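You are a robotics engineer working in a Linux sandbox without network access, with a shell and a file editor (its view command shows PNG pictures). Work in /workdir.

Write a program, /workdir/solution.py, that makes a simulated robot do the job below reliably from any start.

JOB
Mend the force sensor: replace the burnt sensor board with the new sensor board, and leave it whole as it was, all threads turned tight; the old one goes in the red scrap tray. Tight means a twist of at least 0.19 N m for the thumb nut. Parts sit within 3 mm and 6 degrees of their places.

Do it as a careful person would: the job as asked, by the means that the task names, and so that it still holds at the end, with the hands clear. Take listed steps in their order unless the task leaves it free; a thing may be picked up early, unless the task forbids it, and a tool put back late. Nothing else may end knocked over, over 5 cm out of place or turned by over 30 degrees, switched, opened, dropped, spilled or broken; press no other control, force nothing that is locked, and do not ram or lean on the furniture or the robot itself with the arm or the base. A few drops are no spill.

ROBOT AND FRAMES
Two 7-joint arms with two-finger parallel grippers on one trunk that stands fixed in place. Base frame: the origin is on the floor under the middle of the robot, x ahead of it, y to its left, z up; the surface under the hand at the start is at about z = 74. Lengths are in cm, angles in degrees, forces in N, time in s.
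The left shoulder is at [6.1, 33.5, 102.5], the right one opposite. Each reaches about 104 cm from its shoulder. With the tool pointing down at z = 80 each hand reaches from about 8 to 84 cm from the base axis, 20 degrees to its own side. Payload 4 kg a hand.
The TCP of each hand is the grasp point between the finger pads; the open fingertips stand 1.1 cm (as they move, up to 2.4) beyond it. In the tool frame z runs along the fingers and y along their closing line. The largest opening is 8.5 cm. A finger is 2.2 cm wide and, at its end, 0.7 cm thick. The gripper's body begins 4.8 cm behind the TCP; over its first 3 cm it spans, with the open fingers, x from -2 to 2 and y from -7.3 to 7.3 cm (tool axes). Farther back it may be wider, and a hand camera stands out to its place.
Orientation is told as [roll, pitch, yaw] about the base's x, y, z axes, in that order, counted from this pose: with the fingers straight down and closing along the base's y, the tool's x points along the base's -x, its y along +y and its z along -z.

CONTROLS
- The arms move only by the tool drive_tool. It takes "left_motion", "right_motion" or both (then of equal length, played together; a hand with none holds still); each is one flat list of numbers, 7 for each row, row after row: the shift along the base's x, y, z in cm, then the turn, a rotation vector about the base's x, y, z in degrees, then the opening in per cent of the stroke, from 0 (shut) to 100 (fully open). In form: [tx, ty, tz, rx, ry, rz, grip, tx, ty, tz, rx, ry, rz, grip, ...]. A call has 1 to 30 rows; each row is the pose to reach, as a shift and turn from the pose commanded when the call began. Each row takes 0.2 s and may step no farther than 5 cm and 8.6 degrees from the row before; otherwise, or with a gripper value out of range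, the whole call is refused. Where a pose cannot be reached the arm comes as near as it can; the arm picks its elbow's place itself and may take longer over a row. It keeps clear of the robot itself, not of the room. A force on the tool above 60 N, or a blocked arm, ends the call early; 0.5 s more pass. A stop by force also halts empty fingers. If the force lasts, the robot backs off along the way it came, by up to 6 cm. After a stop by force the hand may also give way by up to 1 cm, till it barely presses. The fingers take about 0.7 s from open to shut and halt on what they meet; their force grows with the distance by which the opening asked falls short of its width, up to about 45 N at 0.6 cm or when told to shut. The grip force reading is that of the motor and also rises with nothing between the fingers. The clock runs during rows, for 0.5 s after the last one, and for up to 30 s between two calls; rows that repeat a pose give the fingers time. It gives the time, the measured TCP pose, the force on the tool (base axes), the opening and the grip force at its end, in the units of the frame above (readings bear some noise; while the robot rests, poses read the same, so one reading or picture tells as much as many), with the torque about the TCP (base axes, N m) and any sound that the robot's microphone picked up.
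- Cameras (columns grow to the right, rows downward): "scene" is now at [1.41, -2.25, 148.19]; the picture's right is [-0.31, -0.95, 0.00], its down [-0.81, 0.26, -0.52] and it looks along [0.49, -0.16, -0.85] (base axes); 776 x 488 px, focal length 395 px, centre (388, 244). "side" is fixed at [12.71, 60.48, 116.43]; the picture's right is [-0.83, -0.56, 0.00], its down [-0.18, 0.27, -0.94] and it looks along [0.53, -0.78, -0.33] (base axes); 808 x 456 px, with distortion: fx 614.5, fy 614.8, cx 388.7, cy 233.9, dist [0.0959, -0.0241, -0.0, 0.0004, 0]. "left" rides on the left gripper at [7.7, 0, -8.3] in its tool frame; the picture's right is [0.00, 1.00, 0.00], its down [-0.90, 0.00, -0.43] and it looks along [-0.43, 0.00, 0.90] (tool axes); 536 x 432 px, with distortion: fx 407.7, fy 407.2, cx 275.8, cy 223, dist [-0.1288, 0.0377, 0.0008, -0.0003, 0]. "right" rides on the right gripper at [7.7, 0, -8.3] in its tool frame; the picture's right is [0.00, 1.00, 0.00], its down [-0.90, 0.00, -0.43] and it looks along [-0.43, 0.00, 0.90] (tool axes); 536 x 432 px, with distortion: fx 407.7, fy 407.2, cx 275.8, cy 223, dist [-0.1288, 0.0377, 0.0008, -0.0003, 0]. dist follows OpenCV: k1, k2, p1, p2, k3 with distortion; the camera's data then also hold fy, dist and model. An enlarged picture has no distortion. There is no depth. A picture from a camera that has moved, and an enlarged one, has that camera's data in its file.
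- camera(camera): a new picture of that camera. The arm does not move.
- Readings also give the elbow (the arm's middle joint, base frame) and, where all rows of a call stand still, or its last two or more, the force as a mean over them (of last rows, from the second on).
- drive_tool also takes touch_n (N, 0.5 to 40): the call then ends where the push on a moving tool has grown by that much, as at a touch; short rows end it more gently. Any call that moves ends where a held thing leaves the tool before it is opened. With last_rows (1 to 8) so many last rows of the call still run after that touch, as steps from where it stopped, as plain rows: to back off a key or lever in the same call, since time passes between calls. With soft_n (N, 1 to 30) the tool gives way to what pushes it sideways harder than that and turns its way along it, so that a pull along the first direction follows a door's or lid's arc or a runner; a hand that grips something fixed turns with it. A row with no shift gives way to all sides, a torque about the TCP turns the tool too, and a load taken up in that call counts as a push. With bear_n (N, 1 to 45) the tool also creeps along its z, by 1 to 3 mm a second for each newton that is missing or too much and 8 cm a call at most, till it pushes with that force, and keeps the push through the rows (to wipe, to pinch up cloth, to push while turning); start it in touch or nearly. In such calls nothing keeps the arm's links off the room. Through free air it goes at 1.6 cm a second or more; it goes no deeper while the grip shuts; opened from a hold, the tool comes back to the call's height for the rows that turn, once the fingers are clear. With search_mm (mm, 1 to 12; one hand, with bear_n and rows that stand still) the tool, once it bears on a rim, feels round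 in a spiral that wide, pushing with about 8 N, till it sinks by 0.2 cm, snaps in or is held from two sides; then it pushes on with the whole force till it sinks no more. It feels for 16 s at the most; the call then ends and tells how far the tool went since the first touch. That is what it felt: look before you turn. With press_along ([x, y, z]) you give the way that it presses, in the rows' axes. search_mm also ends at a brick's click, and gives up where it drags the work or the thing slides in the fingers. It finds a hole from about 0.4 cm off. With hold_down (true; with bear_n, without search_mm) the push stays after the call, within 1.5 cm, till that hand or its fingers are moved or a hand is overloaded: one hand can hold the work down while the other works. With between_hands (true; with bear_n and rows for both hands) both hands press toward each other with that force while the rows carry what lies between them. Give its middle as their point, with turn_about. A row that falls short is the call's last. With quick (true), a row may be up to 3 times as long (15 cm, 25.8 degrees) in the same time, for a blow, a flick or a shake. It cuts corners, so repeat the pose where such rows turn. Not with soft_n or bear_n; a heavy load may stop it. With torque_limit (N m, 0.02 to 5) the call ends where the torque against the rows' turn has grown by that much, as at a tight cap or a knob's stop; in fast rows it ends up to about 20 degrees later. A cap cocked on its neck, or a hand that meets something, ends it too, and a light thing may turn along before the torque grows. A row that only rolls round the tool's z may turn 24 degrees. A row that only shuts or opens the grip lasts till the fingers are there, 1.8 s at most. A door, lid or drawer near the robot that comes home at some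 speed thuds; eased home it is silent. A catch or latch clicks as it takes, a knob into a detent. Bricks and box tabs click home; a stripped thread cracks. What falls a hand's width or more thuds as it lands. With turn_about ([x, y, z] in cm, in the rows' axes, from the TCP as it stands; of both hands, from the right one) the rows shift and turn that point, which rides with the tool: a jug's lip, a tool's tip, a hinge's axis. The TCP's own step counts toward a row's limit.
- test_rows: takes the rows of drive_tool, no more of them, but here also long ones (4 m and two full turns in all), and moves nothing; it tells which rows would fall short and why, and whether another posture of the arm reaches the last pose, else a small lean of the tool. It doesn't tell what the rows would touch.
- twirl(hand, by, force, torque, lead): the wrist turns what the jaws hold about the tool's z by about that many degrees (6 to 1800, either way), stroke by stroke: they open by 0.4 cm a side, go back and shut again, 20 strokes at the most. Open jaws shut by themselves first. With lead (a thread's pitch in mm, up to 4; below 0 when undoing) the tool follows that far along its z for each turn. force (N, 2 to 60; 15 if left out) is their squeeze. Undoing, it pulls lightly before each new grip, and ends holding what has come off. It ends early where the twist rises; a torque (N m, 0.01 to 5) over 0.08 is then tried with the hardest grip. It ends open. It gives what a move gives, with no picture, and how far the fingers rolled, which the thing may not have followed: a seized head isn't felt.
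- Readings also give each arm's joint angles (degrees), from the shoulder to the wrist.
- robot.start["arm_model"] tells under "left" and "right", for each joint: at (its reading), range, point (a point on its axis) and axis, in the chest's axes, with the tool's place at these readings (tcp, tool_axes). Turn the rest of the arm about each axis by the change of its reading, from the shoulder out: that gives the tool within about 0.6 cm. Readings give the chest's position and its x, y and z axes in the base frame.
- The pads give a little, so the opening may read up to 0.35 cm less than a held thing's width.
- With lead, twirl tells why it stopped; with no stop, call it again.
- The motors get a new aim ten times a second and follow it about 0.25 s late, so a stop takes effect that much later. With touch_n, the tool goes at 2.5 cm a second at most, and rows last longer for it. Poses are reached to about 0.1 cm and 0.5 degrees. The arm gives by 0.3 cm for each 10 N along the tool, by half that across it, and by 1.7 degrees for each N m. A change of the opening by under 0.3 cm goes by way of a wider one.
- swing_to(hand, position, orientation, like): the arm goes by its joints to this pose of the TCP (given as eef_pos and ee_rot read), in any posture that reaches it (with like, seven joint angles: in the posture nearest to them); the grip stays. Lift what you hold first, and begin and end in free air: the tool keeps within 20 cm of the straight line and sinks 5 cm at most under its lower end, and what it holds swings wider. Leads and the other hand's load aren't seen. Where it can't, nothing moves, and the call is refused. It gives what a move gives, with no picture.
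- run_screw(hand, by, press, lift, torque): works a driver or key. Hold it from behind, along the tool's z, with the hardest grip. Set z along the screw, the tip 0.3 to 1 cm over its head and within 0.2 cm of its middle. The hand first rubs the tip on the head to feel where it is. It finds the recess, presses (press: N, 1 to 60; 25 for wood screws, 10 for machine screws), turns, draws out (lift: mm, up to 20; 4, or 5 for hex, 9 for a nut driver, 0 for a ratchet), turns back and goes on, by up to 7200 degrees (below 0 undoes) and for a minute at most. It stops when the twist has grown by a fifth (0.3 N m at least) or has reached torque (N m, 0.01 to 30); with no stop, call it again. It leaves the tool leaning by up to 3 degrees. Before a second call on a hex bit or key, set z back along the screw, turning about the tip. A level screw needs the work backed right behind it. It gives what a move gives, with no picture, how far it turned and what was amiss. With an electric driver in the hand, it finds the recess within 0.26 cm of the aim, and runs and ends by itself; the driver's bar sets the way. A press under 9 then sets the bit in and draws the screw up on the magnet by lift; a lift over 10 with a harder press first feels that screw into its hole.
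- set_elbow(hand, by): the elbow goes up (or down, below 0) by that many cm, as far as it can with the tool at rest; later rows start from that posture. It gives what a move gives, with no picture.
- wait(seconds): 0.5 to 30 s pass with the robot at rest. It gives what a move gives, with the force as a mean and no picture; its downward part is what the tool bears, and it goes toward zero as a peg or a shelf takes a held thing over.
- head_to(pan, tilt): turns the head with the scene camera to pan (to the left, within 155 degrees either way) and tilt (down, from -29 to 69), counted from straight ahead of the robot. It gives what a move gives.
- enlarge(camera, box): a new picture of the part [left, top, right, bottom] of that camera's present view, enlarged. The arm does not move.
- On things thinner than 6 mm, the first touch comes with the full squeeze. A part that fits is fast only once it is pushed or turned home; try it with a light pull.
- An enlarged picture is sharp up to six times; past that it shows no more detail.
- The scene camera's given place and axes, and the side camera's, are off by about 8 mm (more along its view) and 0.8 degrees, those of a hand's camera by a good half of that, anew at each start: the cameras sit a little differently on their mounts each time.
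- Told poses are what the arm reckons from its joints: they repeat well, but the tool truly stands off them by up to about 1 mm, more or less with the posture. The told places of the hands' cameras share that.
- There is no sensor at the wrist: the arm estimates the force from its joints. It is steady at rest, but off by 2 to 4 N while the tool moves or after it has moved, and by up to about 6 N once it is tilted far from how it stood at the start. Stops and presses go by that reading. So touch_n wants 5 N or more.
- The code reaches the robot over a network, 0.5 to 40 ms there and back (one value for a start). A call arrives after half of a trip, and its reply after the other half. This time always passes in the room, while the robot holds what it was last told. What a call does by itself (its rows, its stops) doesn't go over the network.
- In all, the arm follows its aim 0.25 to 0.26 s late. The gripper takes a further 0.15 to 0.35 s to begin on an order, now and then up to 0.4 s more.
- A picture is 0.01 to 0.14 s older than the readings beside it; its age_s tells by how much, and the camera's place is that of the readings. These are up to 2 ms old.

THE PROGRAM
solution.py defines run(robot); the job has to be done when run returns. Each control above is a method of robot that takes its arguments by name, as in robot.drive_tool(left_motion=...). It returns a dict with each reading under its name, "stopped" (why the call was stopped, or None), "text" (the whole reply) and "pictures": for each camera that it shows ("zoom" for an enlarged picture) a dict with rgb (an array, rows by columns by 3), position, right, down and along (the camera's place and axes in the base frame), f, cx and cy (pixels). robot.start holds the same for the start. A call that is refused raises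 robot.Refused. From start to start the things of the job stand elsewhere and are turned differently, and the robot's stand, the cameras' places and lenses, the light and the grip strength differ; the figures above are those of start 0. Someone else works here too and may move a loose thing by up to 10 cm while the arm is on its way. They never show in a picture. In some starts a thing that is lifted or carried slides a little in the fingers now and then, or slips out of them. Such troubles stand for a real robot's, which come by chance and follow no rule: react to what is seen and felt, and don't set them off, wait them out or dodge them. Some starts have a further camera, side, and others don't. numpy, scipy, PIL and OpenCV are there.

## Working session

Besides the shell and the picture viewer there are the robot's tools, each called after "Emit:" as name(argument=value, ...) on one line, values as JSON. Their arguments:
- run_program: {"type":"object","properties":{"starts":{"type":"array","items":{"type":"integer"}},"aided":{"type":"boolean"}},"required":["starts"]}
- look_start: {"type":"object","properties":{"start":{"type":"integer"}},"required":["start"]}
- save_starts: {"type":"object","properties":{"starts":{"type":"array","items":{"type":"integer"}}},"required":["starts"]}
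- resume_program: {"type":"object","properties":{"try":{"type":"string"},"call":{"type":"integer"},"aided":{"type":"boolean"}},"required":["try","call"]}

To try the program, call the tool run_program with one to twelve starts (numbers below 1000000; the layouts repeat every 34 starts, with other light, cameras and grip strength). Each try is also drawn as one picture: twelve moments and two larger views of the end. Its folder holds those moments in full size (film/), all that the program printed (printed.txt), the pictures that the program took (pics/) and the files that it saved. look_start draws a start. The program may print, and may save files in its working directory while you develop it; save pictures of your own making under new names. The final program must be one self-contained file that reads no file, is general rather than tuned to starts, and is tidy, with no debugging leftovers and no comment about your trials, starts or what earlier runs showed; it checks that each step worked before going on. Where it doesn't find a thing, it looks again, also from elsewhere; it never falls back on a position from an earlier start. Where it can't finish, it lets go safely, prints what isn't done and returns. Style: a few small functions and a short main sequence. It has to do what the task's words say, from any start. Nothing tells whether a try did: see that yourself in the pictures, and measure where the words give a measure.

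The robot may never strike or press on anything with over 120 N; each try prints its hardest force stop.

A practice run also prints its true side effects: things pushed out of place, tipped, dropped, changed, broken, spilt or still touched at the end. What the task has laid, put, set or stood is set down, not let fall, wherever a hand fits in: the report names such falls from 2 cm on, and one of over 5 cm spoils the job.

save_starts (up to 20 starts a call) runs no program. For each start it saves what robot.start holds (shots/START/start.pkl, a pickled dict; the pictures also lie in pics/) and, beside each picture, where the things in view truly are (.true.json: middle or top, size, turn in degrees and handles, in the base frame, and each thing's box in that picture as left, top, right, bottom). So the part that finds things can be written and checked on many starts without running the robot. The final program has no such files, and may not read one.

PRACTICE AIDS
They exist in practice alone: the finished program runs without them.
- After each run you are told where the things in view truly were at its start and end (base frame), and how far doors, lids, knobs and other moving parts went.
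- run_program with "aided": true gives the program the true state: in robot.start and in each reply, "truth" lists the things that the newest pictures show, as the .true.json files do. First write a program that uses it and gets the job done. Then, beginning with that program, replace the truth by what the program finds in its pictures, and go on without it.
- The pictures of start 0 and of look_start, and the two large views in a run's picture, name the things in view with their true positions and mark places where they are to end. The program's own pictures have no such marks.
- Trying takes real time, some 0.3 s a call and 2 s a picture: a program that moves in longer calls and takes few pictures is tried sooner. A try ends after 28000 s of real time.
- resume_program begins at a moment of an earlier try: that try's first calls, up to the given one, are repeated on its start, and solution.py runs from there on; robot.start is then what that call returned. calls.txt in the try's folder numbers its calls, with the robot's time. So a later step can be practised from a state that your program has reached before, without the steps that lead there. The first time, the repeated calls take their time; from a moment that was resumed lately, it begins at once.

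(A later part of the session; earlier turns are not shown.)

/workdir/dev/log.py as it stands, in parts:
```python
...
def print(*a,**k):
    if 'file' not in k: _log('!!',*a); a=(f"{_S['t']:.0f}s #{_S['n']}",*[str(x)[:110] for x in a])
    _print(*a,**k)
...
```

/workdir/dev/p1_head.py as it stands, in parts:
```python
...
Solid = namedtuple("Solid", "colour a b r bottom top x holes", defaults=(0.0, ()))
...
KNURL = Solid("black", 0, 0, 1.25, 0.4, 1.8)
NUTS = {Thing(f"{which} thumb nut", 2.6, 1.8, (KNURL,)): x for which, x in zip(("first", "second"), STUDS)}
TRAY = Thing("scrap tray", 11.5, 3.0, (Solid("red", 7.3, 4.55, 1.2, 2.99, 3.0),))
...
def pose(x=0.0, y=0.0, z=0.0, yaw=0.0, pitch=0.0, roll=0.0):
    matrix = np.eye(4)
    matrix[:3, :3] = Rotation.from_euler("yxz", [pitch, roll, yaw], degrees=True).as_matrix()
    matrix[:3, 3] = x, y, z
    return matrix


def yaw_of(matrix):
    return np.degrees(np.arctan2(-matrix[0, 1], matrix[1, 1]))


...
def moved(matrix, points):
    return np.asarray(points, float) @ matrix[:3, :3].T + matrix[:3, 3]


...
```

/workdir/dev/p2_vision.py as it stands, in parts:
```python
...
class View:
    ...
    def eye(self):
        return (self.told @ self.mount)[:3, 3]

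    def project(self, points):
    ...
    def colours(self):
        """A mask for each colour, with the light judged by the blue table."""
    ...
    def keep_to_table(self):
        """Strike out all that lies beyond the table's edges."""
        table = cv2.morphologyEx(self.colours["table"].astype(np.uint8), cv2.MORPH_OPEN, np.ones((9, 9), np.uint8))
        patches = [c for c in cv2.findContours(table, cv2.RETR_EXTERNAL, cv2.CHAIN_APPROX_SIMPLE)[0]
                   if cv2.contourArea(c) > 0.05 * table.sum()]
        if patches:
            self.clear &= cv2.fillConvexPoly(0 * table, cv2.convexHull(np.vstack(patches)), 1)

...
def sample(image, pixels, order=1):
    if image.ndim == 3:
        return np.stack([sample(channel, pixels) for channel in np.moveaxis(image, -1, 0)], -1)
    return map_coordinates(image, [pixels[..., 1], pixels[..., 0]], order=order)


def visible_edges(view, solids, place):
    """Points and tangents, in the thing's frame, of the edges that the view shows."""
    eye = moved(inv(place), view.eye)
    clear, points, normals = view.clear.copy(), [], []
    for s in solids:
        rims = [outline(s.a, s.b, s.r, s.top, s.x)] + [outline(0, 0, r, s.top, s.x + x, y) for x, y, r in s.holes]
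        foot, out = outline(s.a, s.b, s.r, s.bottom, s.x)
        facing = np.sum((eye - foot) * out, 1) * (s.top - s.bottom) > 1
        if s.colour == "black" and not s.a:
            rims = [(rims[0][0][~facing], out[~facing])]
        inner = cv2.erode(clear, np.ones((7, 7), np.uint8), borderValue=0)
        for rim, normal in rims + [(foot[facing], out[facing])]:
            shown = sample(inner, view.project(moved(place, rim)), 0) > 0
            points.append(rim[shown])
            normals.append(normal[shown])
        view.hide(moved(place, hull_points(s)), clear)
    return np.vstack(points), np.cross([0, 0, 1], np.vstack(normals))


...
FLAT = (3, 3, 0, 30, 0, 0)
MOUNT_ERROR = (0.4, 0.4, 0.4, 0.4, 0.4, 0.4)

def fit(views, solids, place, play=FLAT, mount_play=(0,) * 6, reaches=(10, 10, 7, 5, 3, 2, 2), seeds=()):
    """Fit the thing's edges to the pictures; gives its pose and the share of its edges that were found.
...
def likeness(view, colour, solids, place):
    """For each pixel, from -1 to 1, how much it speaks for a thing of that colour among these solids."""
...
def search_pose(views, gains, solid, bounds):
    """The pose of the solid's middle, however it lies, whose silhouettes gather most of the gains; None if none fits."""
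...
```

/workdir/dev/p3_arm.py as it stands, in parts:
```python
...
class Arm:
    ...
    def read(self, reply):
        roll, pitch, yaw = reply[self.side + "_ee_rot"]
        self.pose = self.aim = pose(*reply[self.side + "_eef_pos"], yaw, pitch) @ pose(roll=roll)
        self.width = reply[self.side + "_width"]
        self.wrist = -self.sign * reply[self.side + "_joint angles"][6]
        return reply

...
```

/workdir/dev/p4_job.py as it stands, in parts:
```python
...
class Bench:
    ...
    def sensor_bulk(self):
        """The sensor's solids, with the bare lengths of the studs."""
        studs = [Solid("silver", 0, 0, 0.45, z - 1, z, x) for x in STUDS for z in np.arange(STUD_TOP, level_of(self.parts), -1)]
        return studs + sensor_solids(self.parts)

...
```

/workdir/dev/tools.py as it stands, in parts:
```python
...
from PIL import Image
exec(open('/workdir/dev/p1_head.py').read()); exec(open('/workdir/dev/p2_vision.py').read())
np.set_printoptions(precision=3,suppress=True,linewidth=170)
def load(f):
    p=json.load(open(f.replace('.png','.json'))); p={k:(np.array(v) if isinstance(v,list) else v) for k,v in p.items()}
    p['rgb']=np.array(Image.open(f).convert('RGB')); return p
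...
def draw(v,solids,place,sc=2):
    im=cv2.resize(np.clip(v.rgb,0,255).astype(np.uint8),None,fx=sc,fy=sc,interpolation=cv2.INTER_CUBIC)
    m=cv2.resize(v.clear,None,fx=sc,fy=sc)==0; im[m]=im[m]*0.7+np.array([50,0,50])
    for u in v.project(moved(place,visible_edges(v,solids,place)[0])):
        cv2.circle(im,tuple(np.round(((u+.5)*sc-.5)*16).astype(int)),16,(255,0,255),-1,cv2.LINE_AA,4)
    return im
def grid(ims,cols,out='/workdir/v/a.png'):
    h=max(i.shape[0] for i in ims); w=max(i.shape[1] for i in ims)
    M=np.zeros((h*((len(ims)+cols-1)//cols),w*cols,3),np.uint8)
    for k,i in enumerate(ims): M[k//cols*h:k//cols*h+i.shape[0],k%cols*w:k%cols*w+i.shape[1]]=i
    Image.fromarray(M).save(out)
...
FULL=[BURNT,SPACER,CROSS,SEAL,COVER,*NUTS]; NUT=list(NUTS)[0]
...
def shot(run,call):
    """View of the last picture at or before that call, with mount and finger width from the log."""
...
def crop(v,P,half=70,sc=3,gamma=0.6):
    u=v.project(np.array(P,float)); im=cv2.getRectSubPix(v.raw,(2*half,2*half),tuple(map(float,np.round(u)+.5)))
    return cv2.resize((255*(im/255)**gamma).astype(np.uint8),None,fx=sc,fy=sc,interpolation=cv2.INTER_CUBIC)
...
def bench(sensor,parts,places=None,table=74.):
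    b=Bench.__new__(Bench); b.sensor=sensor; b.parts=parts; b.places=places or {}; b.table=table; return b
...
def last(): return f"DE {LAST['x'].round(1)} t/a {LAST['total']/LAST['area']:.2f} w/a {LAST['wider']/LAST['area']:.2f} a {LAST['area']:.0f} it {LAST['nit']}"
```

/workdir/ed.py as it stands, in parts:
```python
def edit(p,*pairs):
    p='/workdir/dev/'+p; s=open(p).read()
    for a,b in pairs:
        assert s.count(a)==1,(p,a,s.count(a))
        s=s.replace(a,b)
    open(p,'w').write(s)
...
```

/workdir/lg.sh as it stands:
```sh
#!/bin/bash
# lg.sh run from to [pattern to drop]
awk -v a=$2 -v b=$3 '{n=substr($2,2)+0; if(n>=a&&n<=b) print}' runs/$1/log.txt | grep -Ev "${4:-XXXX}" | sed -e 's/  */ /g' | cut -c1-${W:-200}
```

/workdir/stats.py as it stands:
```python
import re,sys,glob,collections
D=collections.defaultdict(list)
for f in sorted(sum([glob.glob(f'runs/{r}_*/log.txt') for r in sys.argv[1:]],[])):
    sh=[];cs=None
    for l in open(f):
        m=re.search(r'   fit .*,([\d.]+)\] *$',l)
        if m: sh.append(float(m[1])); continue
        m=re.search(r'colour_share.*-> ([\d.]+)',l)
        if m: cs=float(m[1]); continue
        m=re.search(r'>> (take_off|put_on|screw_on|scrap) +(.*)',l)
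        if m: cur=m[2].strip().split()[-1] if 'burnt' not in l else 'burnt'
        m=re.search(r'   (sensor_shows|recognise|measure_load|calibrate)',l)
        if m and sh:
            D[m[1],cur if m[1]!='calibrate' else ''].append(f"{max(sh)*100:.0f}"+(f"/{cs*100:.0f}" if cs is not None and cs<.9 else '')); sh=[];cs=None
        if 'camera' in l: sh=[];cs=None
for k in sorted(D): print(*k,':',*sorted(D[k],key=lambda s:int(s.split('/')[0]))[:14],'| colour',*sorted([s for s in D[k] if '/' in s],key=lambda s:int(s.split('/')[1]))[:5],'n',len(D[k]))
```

View /workdir/runs/018_start12/film.png

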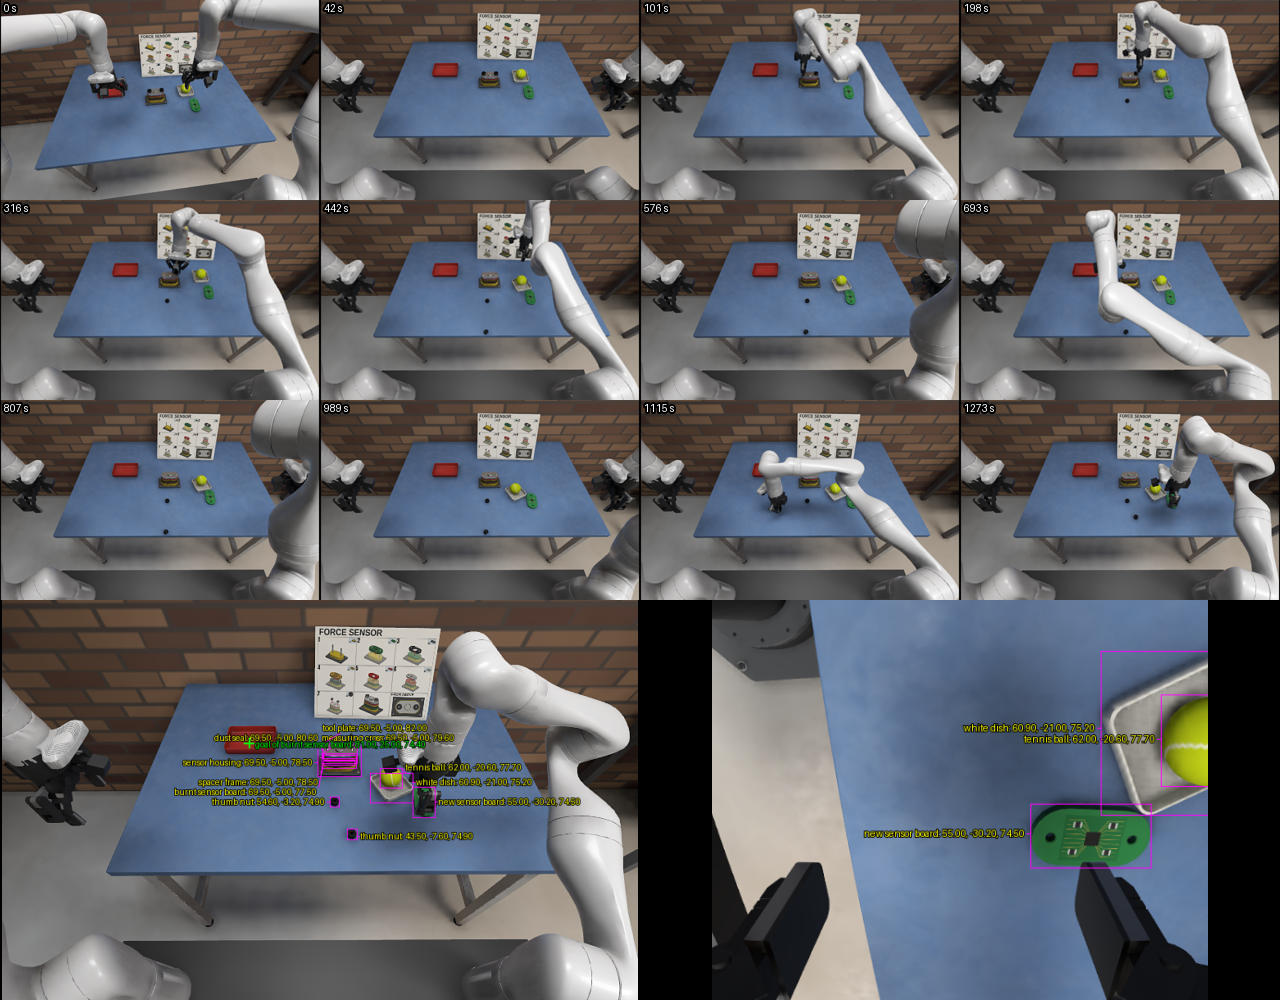

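```bash
cd /workdir && ./lg.sh 018_start8 478 503 'camera| fit|cand|colour|find_fallen' | sed 's/ F \[[^]]*\]//' | cut -c1-150; echo; ./lg.sh 018_start12 619 628 'camera| fit|cand|colour|find_fallen' | sed 's/ F \[[^]]*\]//' | cut -c1-150;  ./lg.sh 018_start12 639 652 'camera| fit|cand|colour|find_fallen' | sed 's/ F \[[^]]*\]//' | cut -c1-150; ./lg.sh 018_start12 700 708 'camera| fit|cand|colour|find_fallen' | sed 's/ F \[[^]]*\]//' | cut -c1-250
```

```text
 951.5 #478 drive l 14 {'bear_n': 5} [41.43, -29.05, 87.99] [3.2, -4.1, -118.3] w 4.01 0.0 j [24, 33, -114]
 953.0 #479 drive l 1 [41.45, -29.15, 88.27] [3.3, -4.1, -118.3] w 4.01 0.1 j [24, 32, -114]
 954.3 #480 drive l 4 [40.4, -30.23, 91.39] [2.4, -3.1, -99.2] w 8.47 0.1 j [27, 19, -138]
 957.1 #482 drive l 11 [41.43, -28.88, 95.19] [4.1, 2.8, -179.3] w 8.47 0.1 j [21, 19, -57]
 960.1 #484 drive l 12 [39.15, -26.34, 90.64] [8.6, -0.3, 96.1] w 8.47 0.1 j [10, 19, 28]
 961.5 #486 drive l 4 [42.18, -29.07, 90.39] [-9.1, 1.1, 85.9] w 8.47 0.0 j [15, 30, 35]
 961.5 #487 make_out [,,,] new sensor board -> [[ 37.63 -31.53 74.03 -75.49 0.02 0.24],0] [([37.7, -31.5, 74.5], -76.0, 0)]
 961.5 #487 >> pick new sensor board
 964.5 #488 drive l 4 [41.12, -29.75, 90.34] [-7.3, 2.0, 90.5] w 8.47 0.1 j [15, 27, 30] left hand out of reach, approached as far as the arm can: row
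 964.5 #489 recognise new sensor board -> [ 37.58 -31.5 74.04 104.65 0. 0. ] [([37.7, -31.5, 74.5], -76.0, 0)]
 966.1 #490 drive l 6 [41.13, -29.81, 90.44] [-7.3, 1.9, 90.4] w 7.0 0.0 j [15, 26, 30] left hand out of reach, approached as far as the arm can: row 
 966.1 #491 recognise new sensor board -> [ 37.61 -31.55 74.04 104.65 0. 0. ] [([37.7, -31.5, 74.5], -76.0, 0)]
 966.1 #491 >> take new sensor board [ 37.61 -31.55 74.04 104.65 0. 0. ] G(0.1 [ 37.61 -31.55 76.21 104.65 0. 0. ] 7.0)
 967.3 #492 drive l 6 [41.13, -29.8, 90.4] [-7.3, 1.9, 90.4] w 7.0 0.1 j [15, 26, 30] left hand out of reach, approached as far as the arm can: row 1 
 971.6 #493 drive l 30 {'touch_n': 8} [40.89, -30.21, 90.24] [-7.3, 2.5, 91.4] w 7.0 0.2 j [-65, 24, 13] left hand out of reach, approached as far as 
 972.5 #494 drive l 30 {'touch_n': 8} [40.89, -30.21, 90.25] [-7.3, 2.5, 91.4] w 7.0 0.0 j [-65, 24, 13] left hand out of reach, approached as far as 
 973.5 #495 drive l 30 {'touch_n': 8} [40.89, -30.21, 90.25] [-7.3, 2.5, 91.4] w 7.0 0.1 j [-65, 24, 13] left hand out of reach, approached as far as 
 974.4 #496 drive l 30 {'touch_n': 8} [40.89, -30.21, 90.25] [-7.3, 2.5, 91.4] w 7.0 0.0 j [-65, 24, 13] left hand out of reach, approached as far as 
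 975.4 #497 drive l 30 {'touch_n': 8} [40.89, -30.21, 90.25] [-7.3, 2.5, 91.4] w 7.0 0.0 j [-65, 24, 13] left hand out of reach, approached as far as 
 976.3 #498 drive l 30 {'touch_n': 8} [40.89, -30.21, 90.25] [-7.3, 2.5, 91.4] w 7.0 0.1 j [-65, 24, 13] left hand out of reach, approached as far as 
 977.2 #499 drive l 30 {'touch_n': 8} [40.89, -30.21, 90.25] [-7.3, 2.5, 91.4] w 7.0 0.1 j [-65, 24, 13] left hand out of reach, approached as far as 
 978.2 #500 drive l 30 {'touch_n': 8} [40.89, -30.21, 90.25] [-7.3, 2.5, 91.4] w 7.0 0.0 j [-65, 24, 13] left hand out of reach, approached as far as 
 978.2 #500 !! Setback: the left arm does not get where it should
 978.2 #500 >> recover 
 979.7 #501 wait {'seconds': 1}
 979.7 #501 >> put_on new sensor board
 982.3 #502 drive l 10 [63.93, 0.79, 88.77] [-0.5, 0.5, 90.1] w 7.0 0.0 j [-70, 43, 38]
 982.3 #503 sensor_shows [new sensor board] -> False 
 982.3 #503 >> fetch new sensor board
 982.3 #503 >> set_right new sensor board

1081.1 #619 drive r 1 [34.51, -1.78, 77.29] [0.0, -0.1, -137.2] w 2.42 36.8 j [59, 112, 48]
1082.8 #620 drive r 6 {'touch_n': 20} [34.5, -1.77, 80.32] [0.0, 0.0, -137.2] w 2.42 37.0 j [62, 111, 46]
1082.8 #620 >> tip_over 
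1082.8 #621 >> set_down [ 46.5 12.7 73.99 -90. 0. 0. ]
1087.5 #622 drive r 19 [46.49, 10.99, 79.53] [0.3, 68.1, -89.8] w 2.42 37.2 j [33, 108, 158]
1089.2 #623 drive r 6 {'touch_n': 8} [46.5, 10.98, 76.8] [0.1, 68.0, -90.0] w 2.42 36.9 j [31, 106, 160]
1091.5 #624 drive r 8 {'touch_n': 6} [46.47, 11.0, 76.07] [0.2, 68.4, -89.9] w 2.42 36.1 j [31, 105, 161] TOUCH
1092.6 #625 drive r 1 [46.46, 11.0, 76.08] [0.2, 67.9, -89.9] w 3.18 0.2 j [31, 106, 160]
1093.3 #626 drive r 1 [46.49, 10.93, 79.56] [0.2, 67.7, -89.9] w 3.18 0.1 j [32, 108, 158]
1099.9 #627 drive r 30 [46.34, 13.52, 91.29] [0.1, 4.7, 112.0] w 8.47 0.1 j [-24, 53, 50]
1100.8 #628 drive r 2 [46.36, 13.76, 91.3] [-0.4, 0.0, 100.0] w 8.47 0.0 j [-31, 57, 37]
1115.0 #639 drive r 6 {'touch_n': 20} [46.53, 12.8, 79.65] [0.0, -0.1, -115.3] w 2.59 37.1 j [-95, 65, 157]
1115.0 #639 >> tip_over 
1115.0 #640 >> set_down [ 45.9 0.1 73.99 -90. 0. 0. ]
1118.6 #641 drive r 18 [46.03, 1.46, 88.28] [0.3, 53.1, -95.4] w 2.59 36.8 j [-101, 116, 175] right hand out of reach, approached as far as the arm ca
1119.6 #642 drive r 24 {'touch_n': 8} [45.99, 1.34, 87.82] [0.2, 53.6, -95.5] w 2.59 36.7 j [-97, 117, 175] right hand out of reach, approached as far
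1121.9 #643 drive r 30 {'touch_n': 6} [45.98, 1.15, 86.73] [0.2, 55.0, -95.4] w 2.59 36.8 j [-88, 117, 176] right hand out of reach, approached as far
1124.6 #644 drive r 30 {'touch_n': 6} [45.82, 0.83, 85.49] [0.8, 56.5, -95.0] w 2.59 37.5 j [-79, 118, 175] right hand out of reach, approached as far
1131.2 #645 drive r 30 {'touch_n': 6} [45.98, -0.18, 81.15] [0.1, 61.3, -92.9] w 2.59 37.0 j [-57, 116, 154]
1137.8 #646 drive r 30 {'touch_n': 6} [45.91, -1.38, 76.97] [-0.1, 66.3, -91.1] w 2.59 36.7 j [-53, 112, 155]
1140.1 #647 drive r 9 {'touch_n': 6} [45.94, -1.58, 76.18] [0.1, 67.6, -90.3] w 2.59 36.8 j [-52, 110, 156] TOUCH
1141.4 #648 drive r 4 {'touch_n': 6} [45.89, -1.57, 76.16] [0.2, 68.1, -89.8] w 2.59 36.9 j [-51, 110, 155] TOUCH
1142.9 #649 drive r 1 [45.89, -1.57, 76.16] [0.2, 68.1, -89.8] w 3.36 0.0 j [-51, 110, 155]
1143.6 #650 drive r 1 [45.91, -1.58, 79.65] [0.2, 68.0, -89.8] w 3.36 0.0 j [-53, 112, 152]
1150.7 #651 drive r 30 [45.74, 1.03, 91.28] [-0.3, 4.6, 112.1] w 8.5 0.0 j [-88, 79, 24]
1151.6 #652 drive r 2 [45.67, 1.19, 91.26] [0.2, 0.2, 100.3] w 8.5 0.1 j [-89, 80, 14]
1240.1 #700 drive r 21 [43.57, -6.91, 91.29] [0.1, 0.0, 100.2] w 8.5 0.0 j [-69, 94, 25]
1242.6 #702 drive r 10 [44.82, -7.94, 95.27] [0.1, -0.3, -179.5] w 8.5 0.0 j [-89, 90, 100]
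1245.7 #704 drive r 11 [47.1, -8.92, 91.41] [-0.3, 0.1, -93.6] w 8.5 0.2 j [-118, 91, 175] right hand out of reach, approached as far as the arm can: row 11 (row 11: joint 6, 7 at i
1246.7 #706 drive r 2 [40.37, -9.07, 91.33] [0.8, -0.1, -89.8] w 8.5 0.0 j [-110, 103, 168]
1246.7 #707 make_out [,,,] second thumb nut -> [[43.43 -7.64 73.98 63.18 0. 0. ],0] [([54.6, -3.2, 74.9], 21.0, 0), ([43.5, -7.6, 74.9], 5.0, 0)]
1246.7 #707 >> take_off tool plate
1248.6 #708 drive r 8 [45.46, -8.44, 90.78] [0.4, 0.1, -89.8] w 8.5 0.2 j [-118, 94, 175] right hand out of reach, approached as far as the arm can: row 2 (row 2: joint 6, 7 at its
```

```bash
cd /workdir && cat > t.py <<'E'
exec(open('/workdir/dev/tools.py').read())
ims=[]
for c0,P in ((616,pose(34.5,-1.81,75.3,42.85)),(659,pose(45.59,-.48,75.3,93.35)),(635,pose(46.49,12.86,75)),(707,pose(43.43,-7.64,75))):
  for c in (c0-6,c0-4,c0-2,c0):
    v=shot('018_start12',c); im=crop(v,P[:3,3],36,4,0.5)
    u=v.project(moved(P,[(0,0,0),(1.8,0,0)])); u=(u-np.round(u[0])+35.5)*4
    cv2.circle(im,tuple(u[1].astype(int)),3,(255,0,0),-1); ims.append(im)
grid(ims,4)
E
python3 t.py; grep -m3 -B1 -A3 'joint' runs/018_start12/calls.txt | head
```

```text
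(no output)
```

View /workdir/v/a.png

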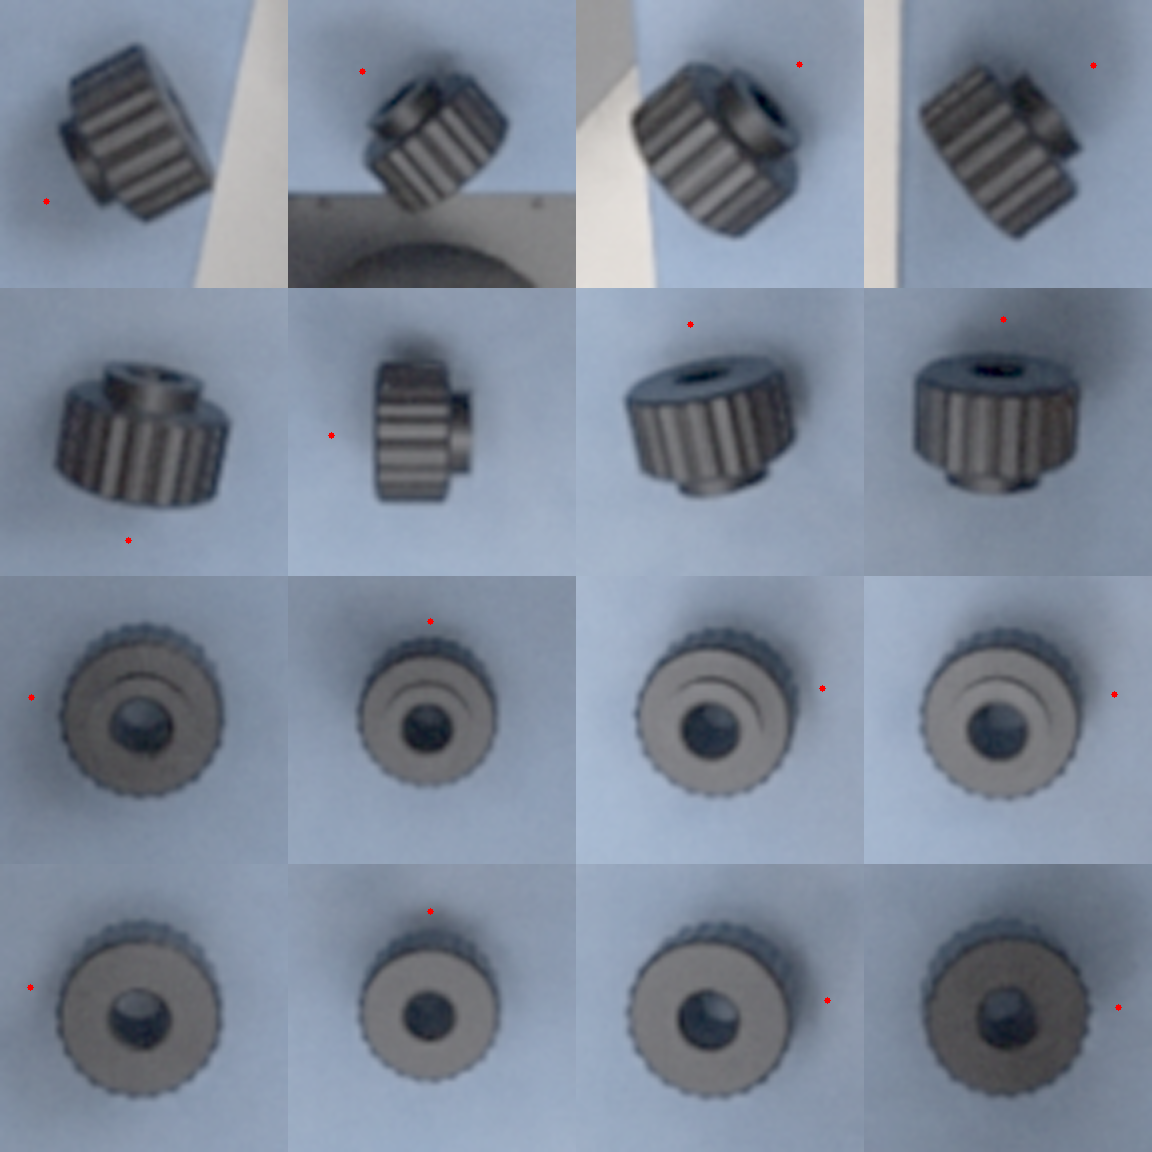

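```bash
cd /workdir && cat > t.py <<'E'
exec(open('/workdir/dev/tools.py').read())
ims=[]
for c0,P in ((616,pose(34.5,-1.81,75.3,42.85)),(659,pose(45.59,-.48,75.3,93.35)),(635,pose(46.49,12.86,75))):
  for c in (c0-6,c0-4,c0-2,c0):
    v=shot('018_start12',c); L=v.rgb.mean(2); L/=np.median(L[v.colours['table']>0])
    v.raw=(np.dstack([v.colours['black'],L<0.4,L<0.55])*255).astype(np.uint8)
    ims.append(crop(v,P[:3,3],36,2,1))
grid(ims,4)
E
python3 t.py
```

```text
(no output)
```

View /workdir/v/a.png

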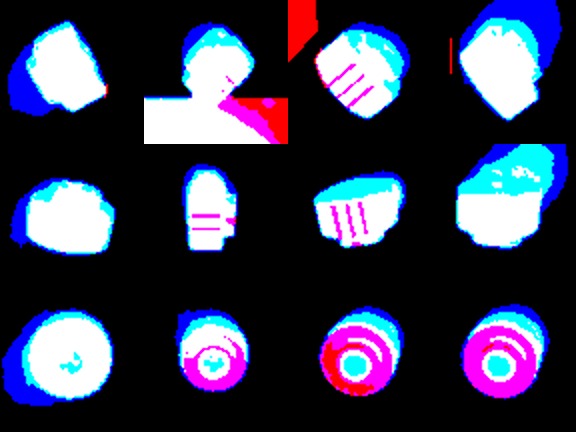

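```bash
cd /workdir && python3 - <<'E'
from ed import *
edit('p2_vision.py',("facing = np.sum((eye - foot) * out, 1) * (s.top - s.bottom) > 1","facing = np.sum((eye - foot) * out, 1) * np.copysign(s.top - s.bottom, eye[2] - s.bottom) > 1"),
("MOUNT_ERROR = (0.4, 0.4, 0.4, 0.4, 0.4, 0.4)","MOUNT_ERROR = (0.4, 0.4, 0.7, 0.45, 0.45, 0.45)"))
edit('p1_head.py',("NUTS = {","COLLAR = Solid(\"black\", 0, 0, 0.78, 0, 0.4)\nNUTS = {"))
E
cat > t.py <<'E'
exec(open('/workdir/dev/tools.py').read())
ims=[]
b=bench(pose(69.45,-5.08,74,-89.67),FULL[:5],{})
for c0,P in ((616,pose(34.5,-1.81,75.3,42.85)),(659,pose(45.59,-.48,75.3,93.35))):
    vs=[shot('018_start12',c) for c in (c0-6,c0-4,c0-2,c0)]
    for v in vs: v.keep_to_table()
    gains=[likeness(v,'black',b.sensor_bulk(),b.sensor) for v in vs]
    m=search_pose(vs,gains,KNURL,[*(P[:2,3:]+(-11,11)),(74,86),(-100,100),(-100,100),(0,0)]); print(last())
    x,y=m[:2,2]; yaw=np.degrees(np.arctan2(y,x))
    for t in (0,180):
        g=pose(*m[:3,3],yaw+t,-90)@pose(z=-1.1)
        p,s=fit(vs,[KNURL,COLLAR],g,(.3,.3,.3,0,2,6),reaches=(7,5,3,2,2)); print(yaw+t,moved(p,(0,0,1.1)),yaw_of(p),s,fit(vs,[COLLAR],p,(0.01,)*6,reaches=(2,))[1])
        for v in vs:
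            u=np.round(v.project(P[:3,3])*3).astype(int); ims.append(draw(v,[KNURL,COLLAR],p,3)[u[1]-100:u[1]+100,u[0]-100:u[0]+100])
grid(ims,4)
E
python3 t.py
```

```text
DE [34.5 -1.8 75.4 43.1 88.8  0. ] t/a 0.73 w/a 0.30 a 4165 it 60
43.107821269042844 [34.404 -1.908 75.331] 41.82352239527153 0.8029197080291971 0.625
223.10782126904286 [34.469 -1.924 75.294] -138.5977441185694 0.7021276595744681 0.2840909090909091
DE [ 54.7  -3.3  75.1 -49.5 -20.9   0. ] t/a 0.70 w/a -0.36 a 5474 it 68
130.5398615293358 [54.527 -3.165 75.134] 132.888062342528 0.5823529411764706 0.44642857142857145
310.5398615293358 [54.684 -3.28  74.926] -48.829096529119276 0.509090909090909 0.4375
```

View /workdir/v/a.png

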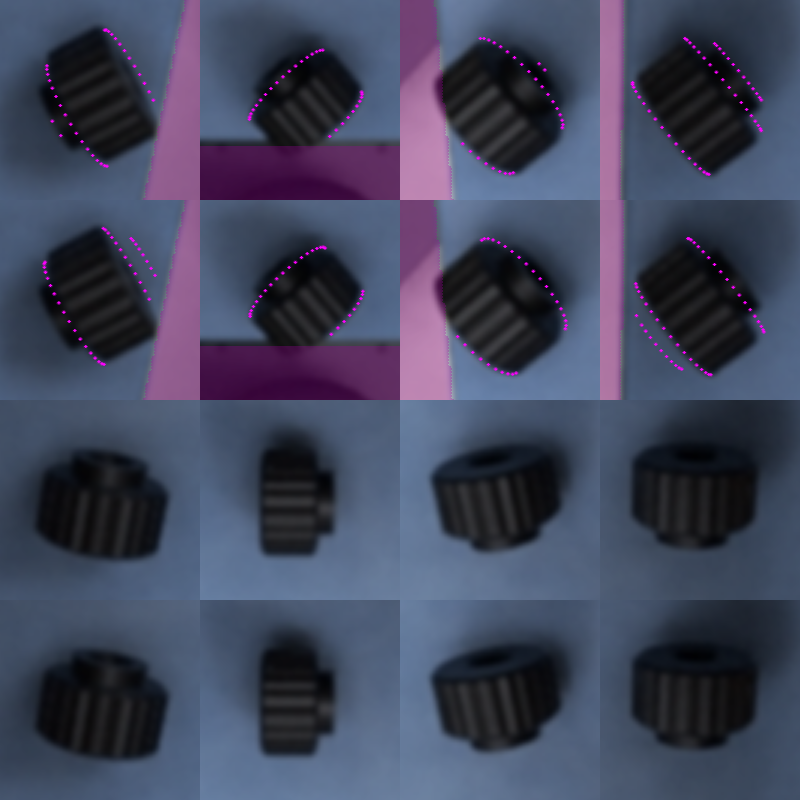

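```bash
cd /workdir && sed -i 's/for v in vs: v.keep_to_table()/for v in vs: v.keep_to_table(); v.hide(moved(pose(54.6,-3.2,74),hull_points(KNURL)))/' t.py && python3 t.py; for r in 19 13 16; do grep -A400 'slipped' runs/018_start$r/log.txt | grep -E 'slipped|make_out|in_tray' | sed 's/  */ /g' | cut -c1-170; grep -B1 'slipped' runs/018_start$r/log.txt | grep drive | sed 's/  */ /g' | cut -c1-140; done
```

```text
DE [34.5 -1.8 75.4 43.1 88.8  0. ] t/a 0.73 w/a 0.30 a 4165 it 60
43.107821269042844 [34.404 -1.908 75.331] 41.82352239527153 0.8029197080291971 0.625
223.10782126904286 [34.469 -1.924 75.294] -138.5977441185694 0.7021276595744681 0.2840909090909091
DE [35.7  5.  85.1 62.3 36.9  0. ] t/a 0.00 w/a -0.12 a 8307 it 100
 409.5 #201 !! Setback: the burnt sensor board slipped out of the fingers
 423.5 #211 make_out [,,,] burnt sensor board -> [[ 64.45 5.1 77.01 -90.03 0.71 0.22],0] [([64.4, 5.1, 77.5], -89.0, 0)]
 453.9 #229 make_out [,,,] burnt sensor board -> [[ 60.33 29.55 74.04 -90.35 0.79 0.25],0] [([60.3, 29.5, 74.5], -90.0, 0)]
 465.4 #233 in_tray burnt sensor board -> False 
 489.4 #250 in_tray burnt sensor board -> True 
 409.5 #201 drive l 14 {'touch_n': 20} [64.49, 5.04, 83.91] [-0.1, 0.1, 89.9] w 0.0 37.4 F [0.3, 0.0, 1.5] j [20, 54, 74] stopped in row 12 
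 435.6 #203 !! Setback: the burnt sensor board slipped out of the fingers
 450.3 #213 make_out [,,,] burnt sensor board -> [[50.2 19.03 73.97 91.05 -0.43 -1.13],0] [([50.1, 19.0, 74.5], -89.0, 0)]
 496.4 #242 in_tray burnt sensor board -> True 
 563.2 #288 !! Setback: the measuring cross slipped out of the fingers
 577.4 #299 make_out [,,,] measuring cross -> [[ 54.89 -25.52 75.76 17.53 -73.08 -64.09],0] [([54.3, -26.8, 74.6], -90.0, 0)]
 604.5 #312 make_out [,,,] measuring cross -> [[ 53.33 -23.97 73.78 91.96 -16.38 -65.06],0] [([51.8, -24.0, 74.6], -90.0, 0)]
 631.3 #325 make_out [,,,] measuring cross -> [[ 49.65 -24.41 74.64 94.47 -27.63 -71.05],0] [([48.2, -24.7, 74.6], -90.0, 0)]
 658.0 #338 make_out [,,,] measuring cross -> [[ 46.18 -25.36 73.81 92.13 -24.52 -66.71],0] [([44.6, -25.5, 74.6], -91.0, 0)]
 683.7 #351 make_out [,,,] measuring cross -> None [([41.2, -26.4, 74.6], -97.0, 0)]
 700.9 #361 make_out [,,,] measuring cross -> [[ 41.45 -26.42 73.93 -97.53 0.14 8.01],0] [([41.2, -26.4, 74.6], -97.0, 0)]
 727.0 #374 make_out [,,,] measuring cross -> [[ 37.59 -25.9 73.96 -97.21 0.2 1.26],0] [([37.5, -25.9, 74.6], -97.0, 0)]
 435.6 #203 drive r 6 {'touch_n': 8} [49.92, 18.96, 77.4] [-0.2, 0.2, -89.9] w 0.0 35.2 F [-0.1, 1.0, 0.5] j [-30, 43, 29] stopped in row 6 
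 563.2 #288 drive r 12 [62.84, -13.67, 88.31] [-0.2, 0.1, -90.0] w 0.0 37.8 F [-0.2, 1.1, -1.3] j [-19, 64, 62] heard: thud stopped in row 1
 445.7 #219 !! Setback: the burnt sensor board slipped out of the fingers
 454.9 #225 in_tray burnt sensor board -> False 
 467.8 #233 make_out [,,,] burnt sensor board -> [[62.92 27.35 74.03 88.76 -0.62 -0.28],0] [([62.8, 27.3, 74.5], -91.0, 0)]
 490.7 #250 in_tray burnt sensor board -> True 
 548.2 #281 make_out [,,,] new sensor board -> [[ 75.23 -13.14 73.89 11.75 0.66 -36.06],0] [([75.0, -12.7, 74.5], 14.0, 0)]
 565.0 #293 make_out [,,,] new sensor board -> [[ 75.11 -12.73 74.02 14.3 -0.62 -0.41],0] [([75.0, -12.7, 74.5], 14.0, 0)]
 627.0 #324 make_out [,,,] new sensor board -> [[ 75.09 -12.72 74.15 14.42 1.1 -1.57],0] [([75.0, -12.7, 74.5], 14.0, 0)]
 685.5 #355 make_out [,,,] new sensor board -> [[ 75.1 -12.7 74.09 13.89 0.28 0.5 ],0] [([75.0, -12.7, 74.5], 14.0, 0)]
 743.5 #386 make_out [,,,] new sensor board -> [[ 75.13 -12.68 74.09 14.39 0.39 -1.17],0] [([75.0, -12.7, 74.5], 14.0, 0)]
 445.7 #219 drive l 6 {'touch_n': 20} [62.69, 27.39, 79.17] [0.1, 0.0, 89.6] w 0.0 31.8 F [-0.5, -0.5, 1.0] j [18, 79, 97] stopped in row 6 Traceback (most recent call last):
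  File "/workdir/t.py", line 9, in <module>
    x,y=m[:2,2]; yaw=np.degrees(np.arctan2(y,x))
        ~^^^^^^
TypeError: 'NoneType' object is not subscriptable
```

```bash
cd /workdir && cat > t.py <<'E'
exec(open('/workdir/dev/tools.py').read())
ims=[]
c0=299;P=pose(54.3,-26.8,75)
for m in (0,1):
  for c in (c0-6,c0-4,c0-2,c0):
    v=shot('018_start13',c); v.keep_to_table()
    if m: v.raw=(np.dstack([v.colours['brown'],v.colours['yellow'],v.clear])*255).astype(np.uint8)
    else: print(sample(v.rgb,v.project(np.array([[54.3,-26.8+3,75.2],[55.8,-26.8-3.5,75.2],[49,-26,74]]))).round().tolist())
    ims.append(cv2.resize(v.raw,None,fx=.6,fy=.6))
grid(ims,4)
E
python3 t.py
```

```text
[[224.0, 224.0, 147.0], [0.0, 0.0, 0.0], [0.0, 0.0, 0.0]]
[[228.0, 229.0, 193.0], [227.0, 229.0, 220.0], [115.0, 136.0, 163.0]]
[[252.0, 254.0, 228.0], [246.0, 239.0, 144.0], [123.0, 147.0, 176.0]]
[[254.0, 227.0, 111.0], [226.0, 184.0, 79.0], [128.0, 155.0, 186.0]]
```

View /workdir/v/a.png

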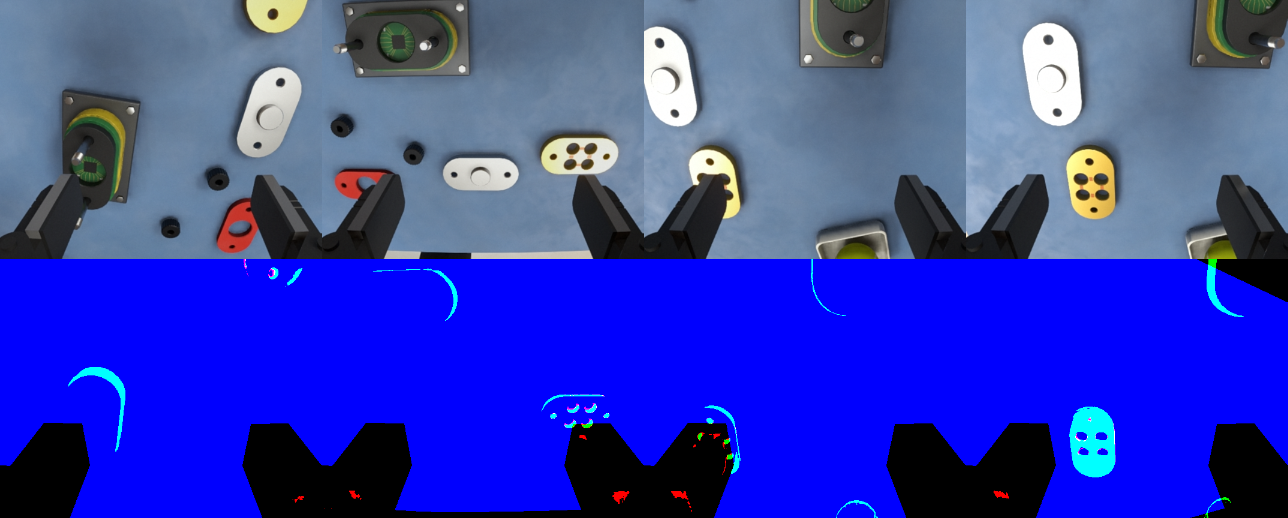

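```bash
cd /workdir && cp -r dev dev_v2 && python3 stats.py 018 2>&1 | tail -30; head -c 600 runs/018_start12/calls.txt; python3 - <<'E'
import pickle
for s in (0,5,19):
    d=pickle.load(open(f'/workdir/shots/{s}/start.pkl','rb')); print(d['left_joint angles'],d['right_joint angles'])
print([(j['range']) for j in d['arm_model']['left']['joints']] if 'joints' in d['arm_model']['left'] else d['arm_model']['left'].keys())
E
grep -h -m2 drive runs/018_start{3,6,12,16}/log.txt | sed 's/  */ /g' | cut -c1-140
```

```text
calibrate  : 85 88 89 89 90 90 91 91 92 92 94 94 95 95 | colour n 19
measure_load board : 85 86 90 93 93 94 95 95 96 96 96 | colour n 11
measure_load cross : 75 78 79 79 79 79 80 80 80 81 82 | colour n 11
measure_load frame : 68 69 70 73 76 79 79 80 80 82 82 | colour n 11
measure_load nut : 48 52 52 52 56 60 64 68 72 72 72 72 72 72 | colour n 22
measure_load plate : 74 74 74 78 78 78 81 81 81 84 85 | colour n 11
measure_load seal : 59 67 71 74 75 77 79 80 81 82 83 86 | colour n 12
recognise board : 34 35 42 43 43 44 45 45 46 46 46 46 46 47 | colour n 72
recognise burnt : 57 57 59 62/75 69/89 69 70 70 72 74 76 78 78 79 | colour 62/75 95/88 69/89 n 71
recognise cross : 76 79 79 81 81 82 84 84 85 85 85 86/85 86 86 | colour 86/85 91/88 n 26
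recognise frame : 57 69 76 76 77 78 82 83 83 83 84 87 87 88 | colour 90/87 n 22
recognise nut : 31 36 53 58 61 61 64 67 67 67 69 69 69 75 | colour n 47
recognise plate : 74 79/78 83/84 84 84 86/74 88 91 92 92 92 94 94 95 | colour 86/74 79/78 83/84 n 22
recognise seal : 61 75 76 80 80 83 83 83 84 84 84 84 85 86 | colour n 22
sensor_shows board : 75/0 90 90/0 90/0 90/0 91 91 92/0 92/0 92/0 92/0 92 92 93/0 | colour 75/0 93/0 95/0 90/0 92/0 n 29
sensor_shows burnt : 87 87 89 89 89 90 90 94 95 95 96 | colour n 11
sensor_shows cross : 76/84 85 85 86/86 86/81 87/85 87/2 87 87 87/88 87/80 88 88/85 88/83 | colour 87/2 90/78 89/78 87/80 86/81 n 23
sensor_shows frame : 81 82/87 82 83/85 85 85 86 86 86 87 87/85 87/86 88/77 88 | colour 88/77 91/79 89/81 83/85 87/85 n 22
sensor_shows nut : 88 89 89 89 89 89 89 89 90 90 90 90 91 91 | colour n 46
sensor_shows plate : 0/0 0/0 12/0 12/0 24/0 32/0 32/0 40/0 40/0 44/0 86 89 91 92 | colour 0/0 0/0 12/0 12/0 24/0 n 32
sensor_shows seal : 82 87 88 88 88 89 90 90 90 90 91 91 91 91 | colour n 22
1 2.8 s drive_tool
2 5.7 s drive_tool
3 6.8 s head_to
4 6.8 s camera
5 8.1 s camera
6 11.5 s drive_tool
7 15.5 s drive_tool
8 16.9 s drive_tool
9 19.1 s drive_tool
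10 19.2 s camera
11 25.3 s drive_tool
12 25.3 s camera
13 27.9 s drive_tool
14 27.9 s camera
15 30.6 s drive_tool
16 30.7 s camera
17 31.9 s drive_tool
18 31.9 s camera
19 42.0 s drive_tool
20 42.0 s camera
21 46.1 s drive_tool
22 46.1 s camera
23 52.2 s drive_tool
24 54.9 s drive_tool
25 55.6 s drive_tool
26 56.6 s drive_tool
27 57.7 s drive_tool
28 62.9 s drive_tool
29 64.4 s drive_tool
30 65.6 s drive_tool
31 70.5 s drive_tool
32[14.7, 20.0, -22.3, 76.0, 7.4, 85.5, 143.6] [-44.8, 31.2, -82.3, 84.7, 30.9, 90.5, 144.1]
[-5.8, 27.3, -38.3, 76.2, 16.7, 82.0, 148.3] [-37.7, 19.4, -74.9, 90.1, 18.8, 84.9, 141.9]
[-31.9, 20.5, -54.8, 83.8, 16.7, 84.3, 157.3] [-4.0, 31.5, -41.1, 77.0, 20.3, 78.7, 143.4]
dict_keys(['at', 'range', 'point', 'axis', 'slides', 'tcp', 'tool_axes'])
 3.0 #1 drive r 11 [35.92, -46.01, 102.04] [0.0, 0.1, -90.0] w 8.5 0.0 F [0.6, 1.4, 0.8] j [-11, 106, 113]
 5.7 #2 drive l 11 [35.91, 46.04, 102.04] [-0.2, 0.0, 90.3] w 8.5 0.1 F [0.1, -1.1, -0.7] j [-52, 106, 105]
 2.8 #1 drive r 11 [35.92, -46.03, 102.03] [0.0, 0.3, -90.1] w 8.51 0.1 F [-0.5, -0.5, -0.9] j [-42, 106, 108]
 5.7 #2 drive l 11 [35.97, 46.05, 101.99] [0.1, 0.0, 90.0] w 8.51 0.0 F [0.9, -0.6, 1.1] j [-10, 106, 113]
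 2.8 #1 drive r 11 [35.96, -46.03, 102.01] [0.2, 0.2, -89.9] w 8.5 0.1 F [0.7, 1.7, 0.2] j [-43, 106, 108]
 5.7 #2 drive l 11 [36.01, 46.07, 101.98] [-0.1, 0.3, 90.2] w 8.5 0.1 F [0.7, -0.3, -0.1] j [-17, 106, 112]
 2.9 #1 drive r 11 [36.0, -46.0, 101.98] [0.2, 0.2, -90.0] w 8.53 0.0 F [-0.3, 0.2, -0.6] j [-13, 106, 112]
 5.7 #2 drive l 11 [35.95, 46.03, 102.0] [0.1, 0.2, 90.4] w 8.53 0.0 F [-0.3, 0.4, 1.2] j [1, 107, 114]
```

```bash
cd /workdir && cat > t.py <<'E'
exec(open('/workdir/dev/tools.py').read())
from scipy.optimize import least_squares
for s in (0,19):
  d=pickle.load(open(f'/workdir/shots/{s}/start.pkl','rb'))
  for side,sg in(('left',1),('right',-1)):
    m=d['arm_model'][side]
    def fk(q):
        T=np.eye(4)
        for a,p,ax,v in zip(m['at'],m['point'],m['axis'],q):
            R=np.eye(4); R[:3,:3]=Rotation.from_rotvec(np.array(ax)*(v-a),degrees=True).as_matrix(); R[:3,3]=p-R[:3,:3]@p; T=T@R
        return pose(*d['chest position'])@T@pose(*m['tcp'],d[side+'_ee_rot'][2])
    tgt=pose(36,46*sg,102,90*sg)
    r=least_squares(lambda q:np.r_[((fk(q)-tgt)[:3]*[30,30,30,1]).ravel(),q[2]],m['at']); print(side,r.x.round(1),r.cost)
print(m['range'])
E
python3 t.py
```

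```text
left [-23.7   4.7   0.  106.7  -0.1  68.6 113.7] 5.824964795963465e-28
right [-23.6   4.7   0.  106.8   0.   68.5 113.6] 2.186517916750118e-22
left [-23.6   4.7   0.  106.7   0.   68.6 113.6] 1.246066294102262e-18
right [-23.7   4.5  -0.  106.9  -0.1  68.3 113.8] 1.5022146654544021e-24
[[-175.0, 175.0], [-126.0, 126.0], [-175.0, 175.0], [2.0, 145.0], [-175.0, 175.0], [-117.0, 117.0], [-175.0, 175.0]]
```

```bash
cd /workdir && cat > t.py <<'E'
exec(open('/workdir/dev/tools.py').read())
from scipy.optimize import least_squares
d=pickle.load(open(f'/workdir/shots/0/start.pkl','rb'))
side='left'; m=d['arm_model'][side]
def fk(q):
    T=np.eye(4)
    for a,p,ax,v in zip(m['at'],m['point'],m['axis'],q):
        R=np.eye(4); R[:3,:3]=Rotation.from_rotvec(np.array(ax)*(v-a),degrees=True).as_matrix(); R[:3,3]=p-R[:3,:3]@p; T=T@R
    return pose(*d['chest position'])@T@pose(*m['tcp'],d[side+'_ee_rot'][2])
for end in [(46,0,76,90,68),(46,0,76,110,68),(46,0,76,130,68),(40,0,76,110,68),(46,-12,76,110,68),(46,12,76,110,68),(54,0,76,110,68),(46,0,88,90,90),(41,0,88,90,90),(36,0,88,90,90),(41,0,84,90,90)]:
    q=np.array([-23.6,4.7,0,106.7,0,68.6,113.6]); Q=[]
    for c in np.linspace((36,46,102,90,0),end,15):
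        q=least_squares(lambda q:np.r_[((fk(q)-pose(*c))[:3]*[30,30,30,1]).ravel(),q[2]],q).x; Q.append(q)
    print(end,q.round(0),np.abs(Q).max(0)[6].round(),np.min(Q,0)[5].round())
E
python3 t.py
```

```text
(46, 0, 76, 90, 68) [  6.  67.  -0. 110. -95.  68. 177.] 177.0 51.0
(46, 0, 76, 110, 68) [  11.   69.   -0.  127. -125.   77.  194.] 194.0 44.0
(46, 0, 76, 130, 68) [  27.   73.   -0.  138. -159.   97.  192.] 195.0 39.0
(40, 0, 76, 110, 68) [  14.   73.    0.  136. -129.   86.  204.] 204.0 43.0
(46, -12, 76, 110, 68) [  31.   67.    0.  120. -142.   73.  184.] 184.0 40.0
(46, 12, 76, 110, 68) [ -11.   69.   -0.  127. -104.   71.  196.] 196.0 49.0
(54, 0, 76, 110, 68) [   9.   67.    0.  113. -119.   68.  180.] 180.0 46.0
(46, 0, 88, 90, 90) [  3.  66.  -0. 111. -93.  90. 177.] 177.0 67.0
(41, 0, 88, 90, 90) [  3.  67.  -0. 120. -93.  90. 187.] 187.0 66.0
(36, 0, 88, 90, 90) [  4.  68.  -0. 129. -94.  91. 197.] 197.0 65.0
(41, 0, 84, 90, 90) [  3.  73.  -0. 117. -93.  91. 189.] 189.0 63.0
```

```bash
cd /workdir && sed -i 's/^for end in .*/for end in [(46,0,76,75,68),(40,0,76,75,68),(40,0,76,60,68),(46,-12,76,75,68),(46,12,76,75,68),(40,-12,76,75,68),(40,12,76,75,68),(54,0,76,75,68),(46,0,92,270,-90),(41,0,92,270,-90),(46,8,92,270,-90),(46,0,92,270,0)]:/' t.py && python3 t.py
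```

```text
(46, 0, 76, 75, 68) [  6.  69.  -0.  96. -76.  71. 164.] 164.0 56.0
(40, 0, 76, 75, 68) [  7.  67.  -0. 108. -80.  69. 174.] 174.0 53.0
(40, 0, 76, 60, 68) [  9.  69.   0.  93. -64.  75. 163.] 163.0 58.0
(46, -12, 76, 75, 68) [ 20.  70.  -0.  90. -87.  68. 158.] 158.0 51.0
(46, 12, 76, 75, 68) [ -8.  69.   0.  95. -62.  75. 165.] 165.0 60.0
(40, -12, 76, 75, 68) [ 23.  68.   0. 101. -93.  67. 168.] 168.0 49.0
(40, 12, 76, 75, 68) [ -9.  67.  -0. 107. -64.  71. 174.] 174.0 58.0
(54, 0, 76, 75, 68) [  5.  73.   0.  78. -71.  76. 150.] 151.0 58.0
(46, 0, 92, 270, -90) [  3.  60.   0. 113. -93.  90.  -6.] 114.0 67.0
(41, 0, 92, 270, -90) [  3.  60.  -0. 122. -93.  90.   3.] 114.0 67.0
(46, 8, 92, 270, -90) [ -9.  60.   0. 113. -81.  91.  -7.] 114.0 67.0
(46, 0, 92, 270, 0) [  39.   35.   -0.   82.    0.   63. -129.] 129.0 59.0
```

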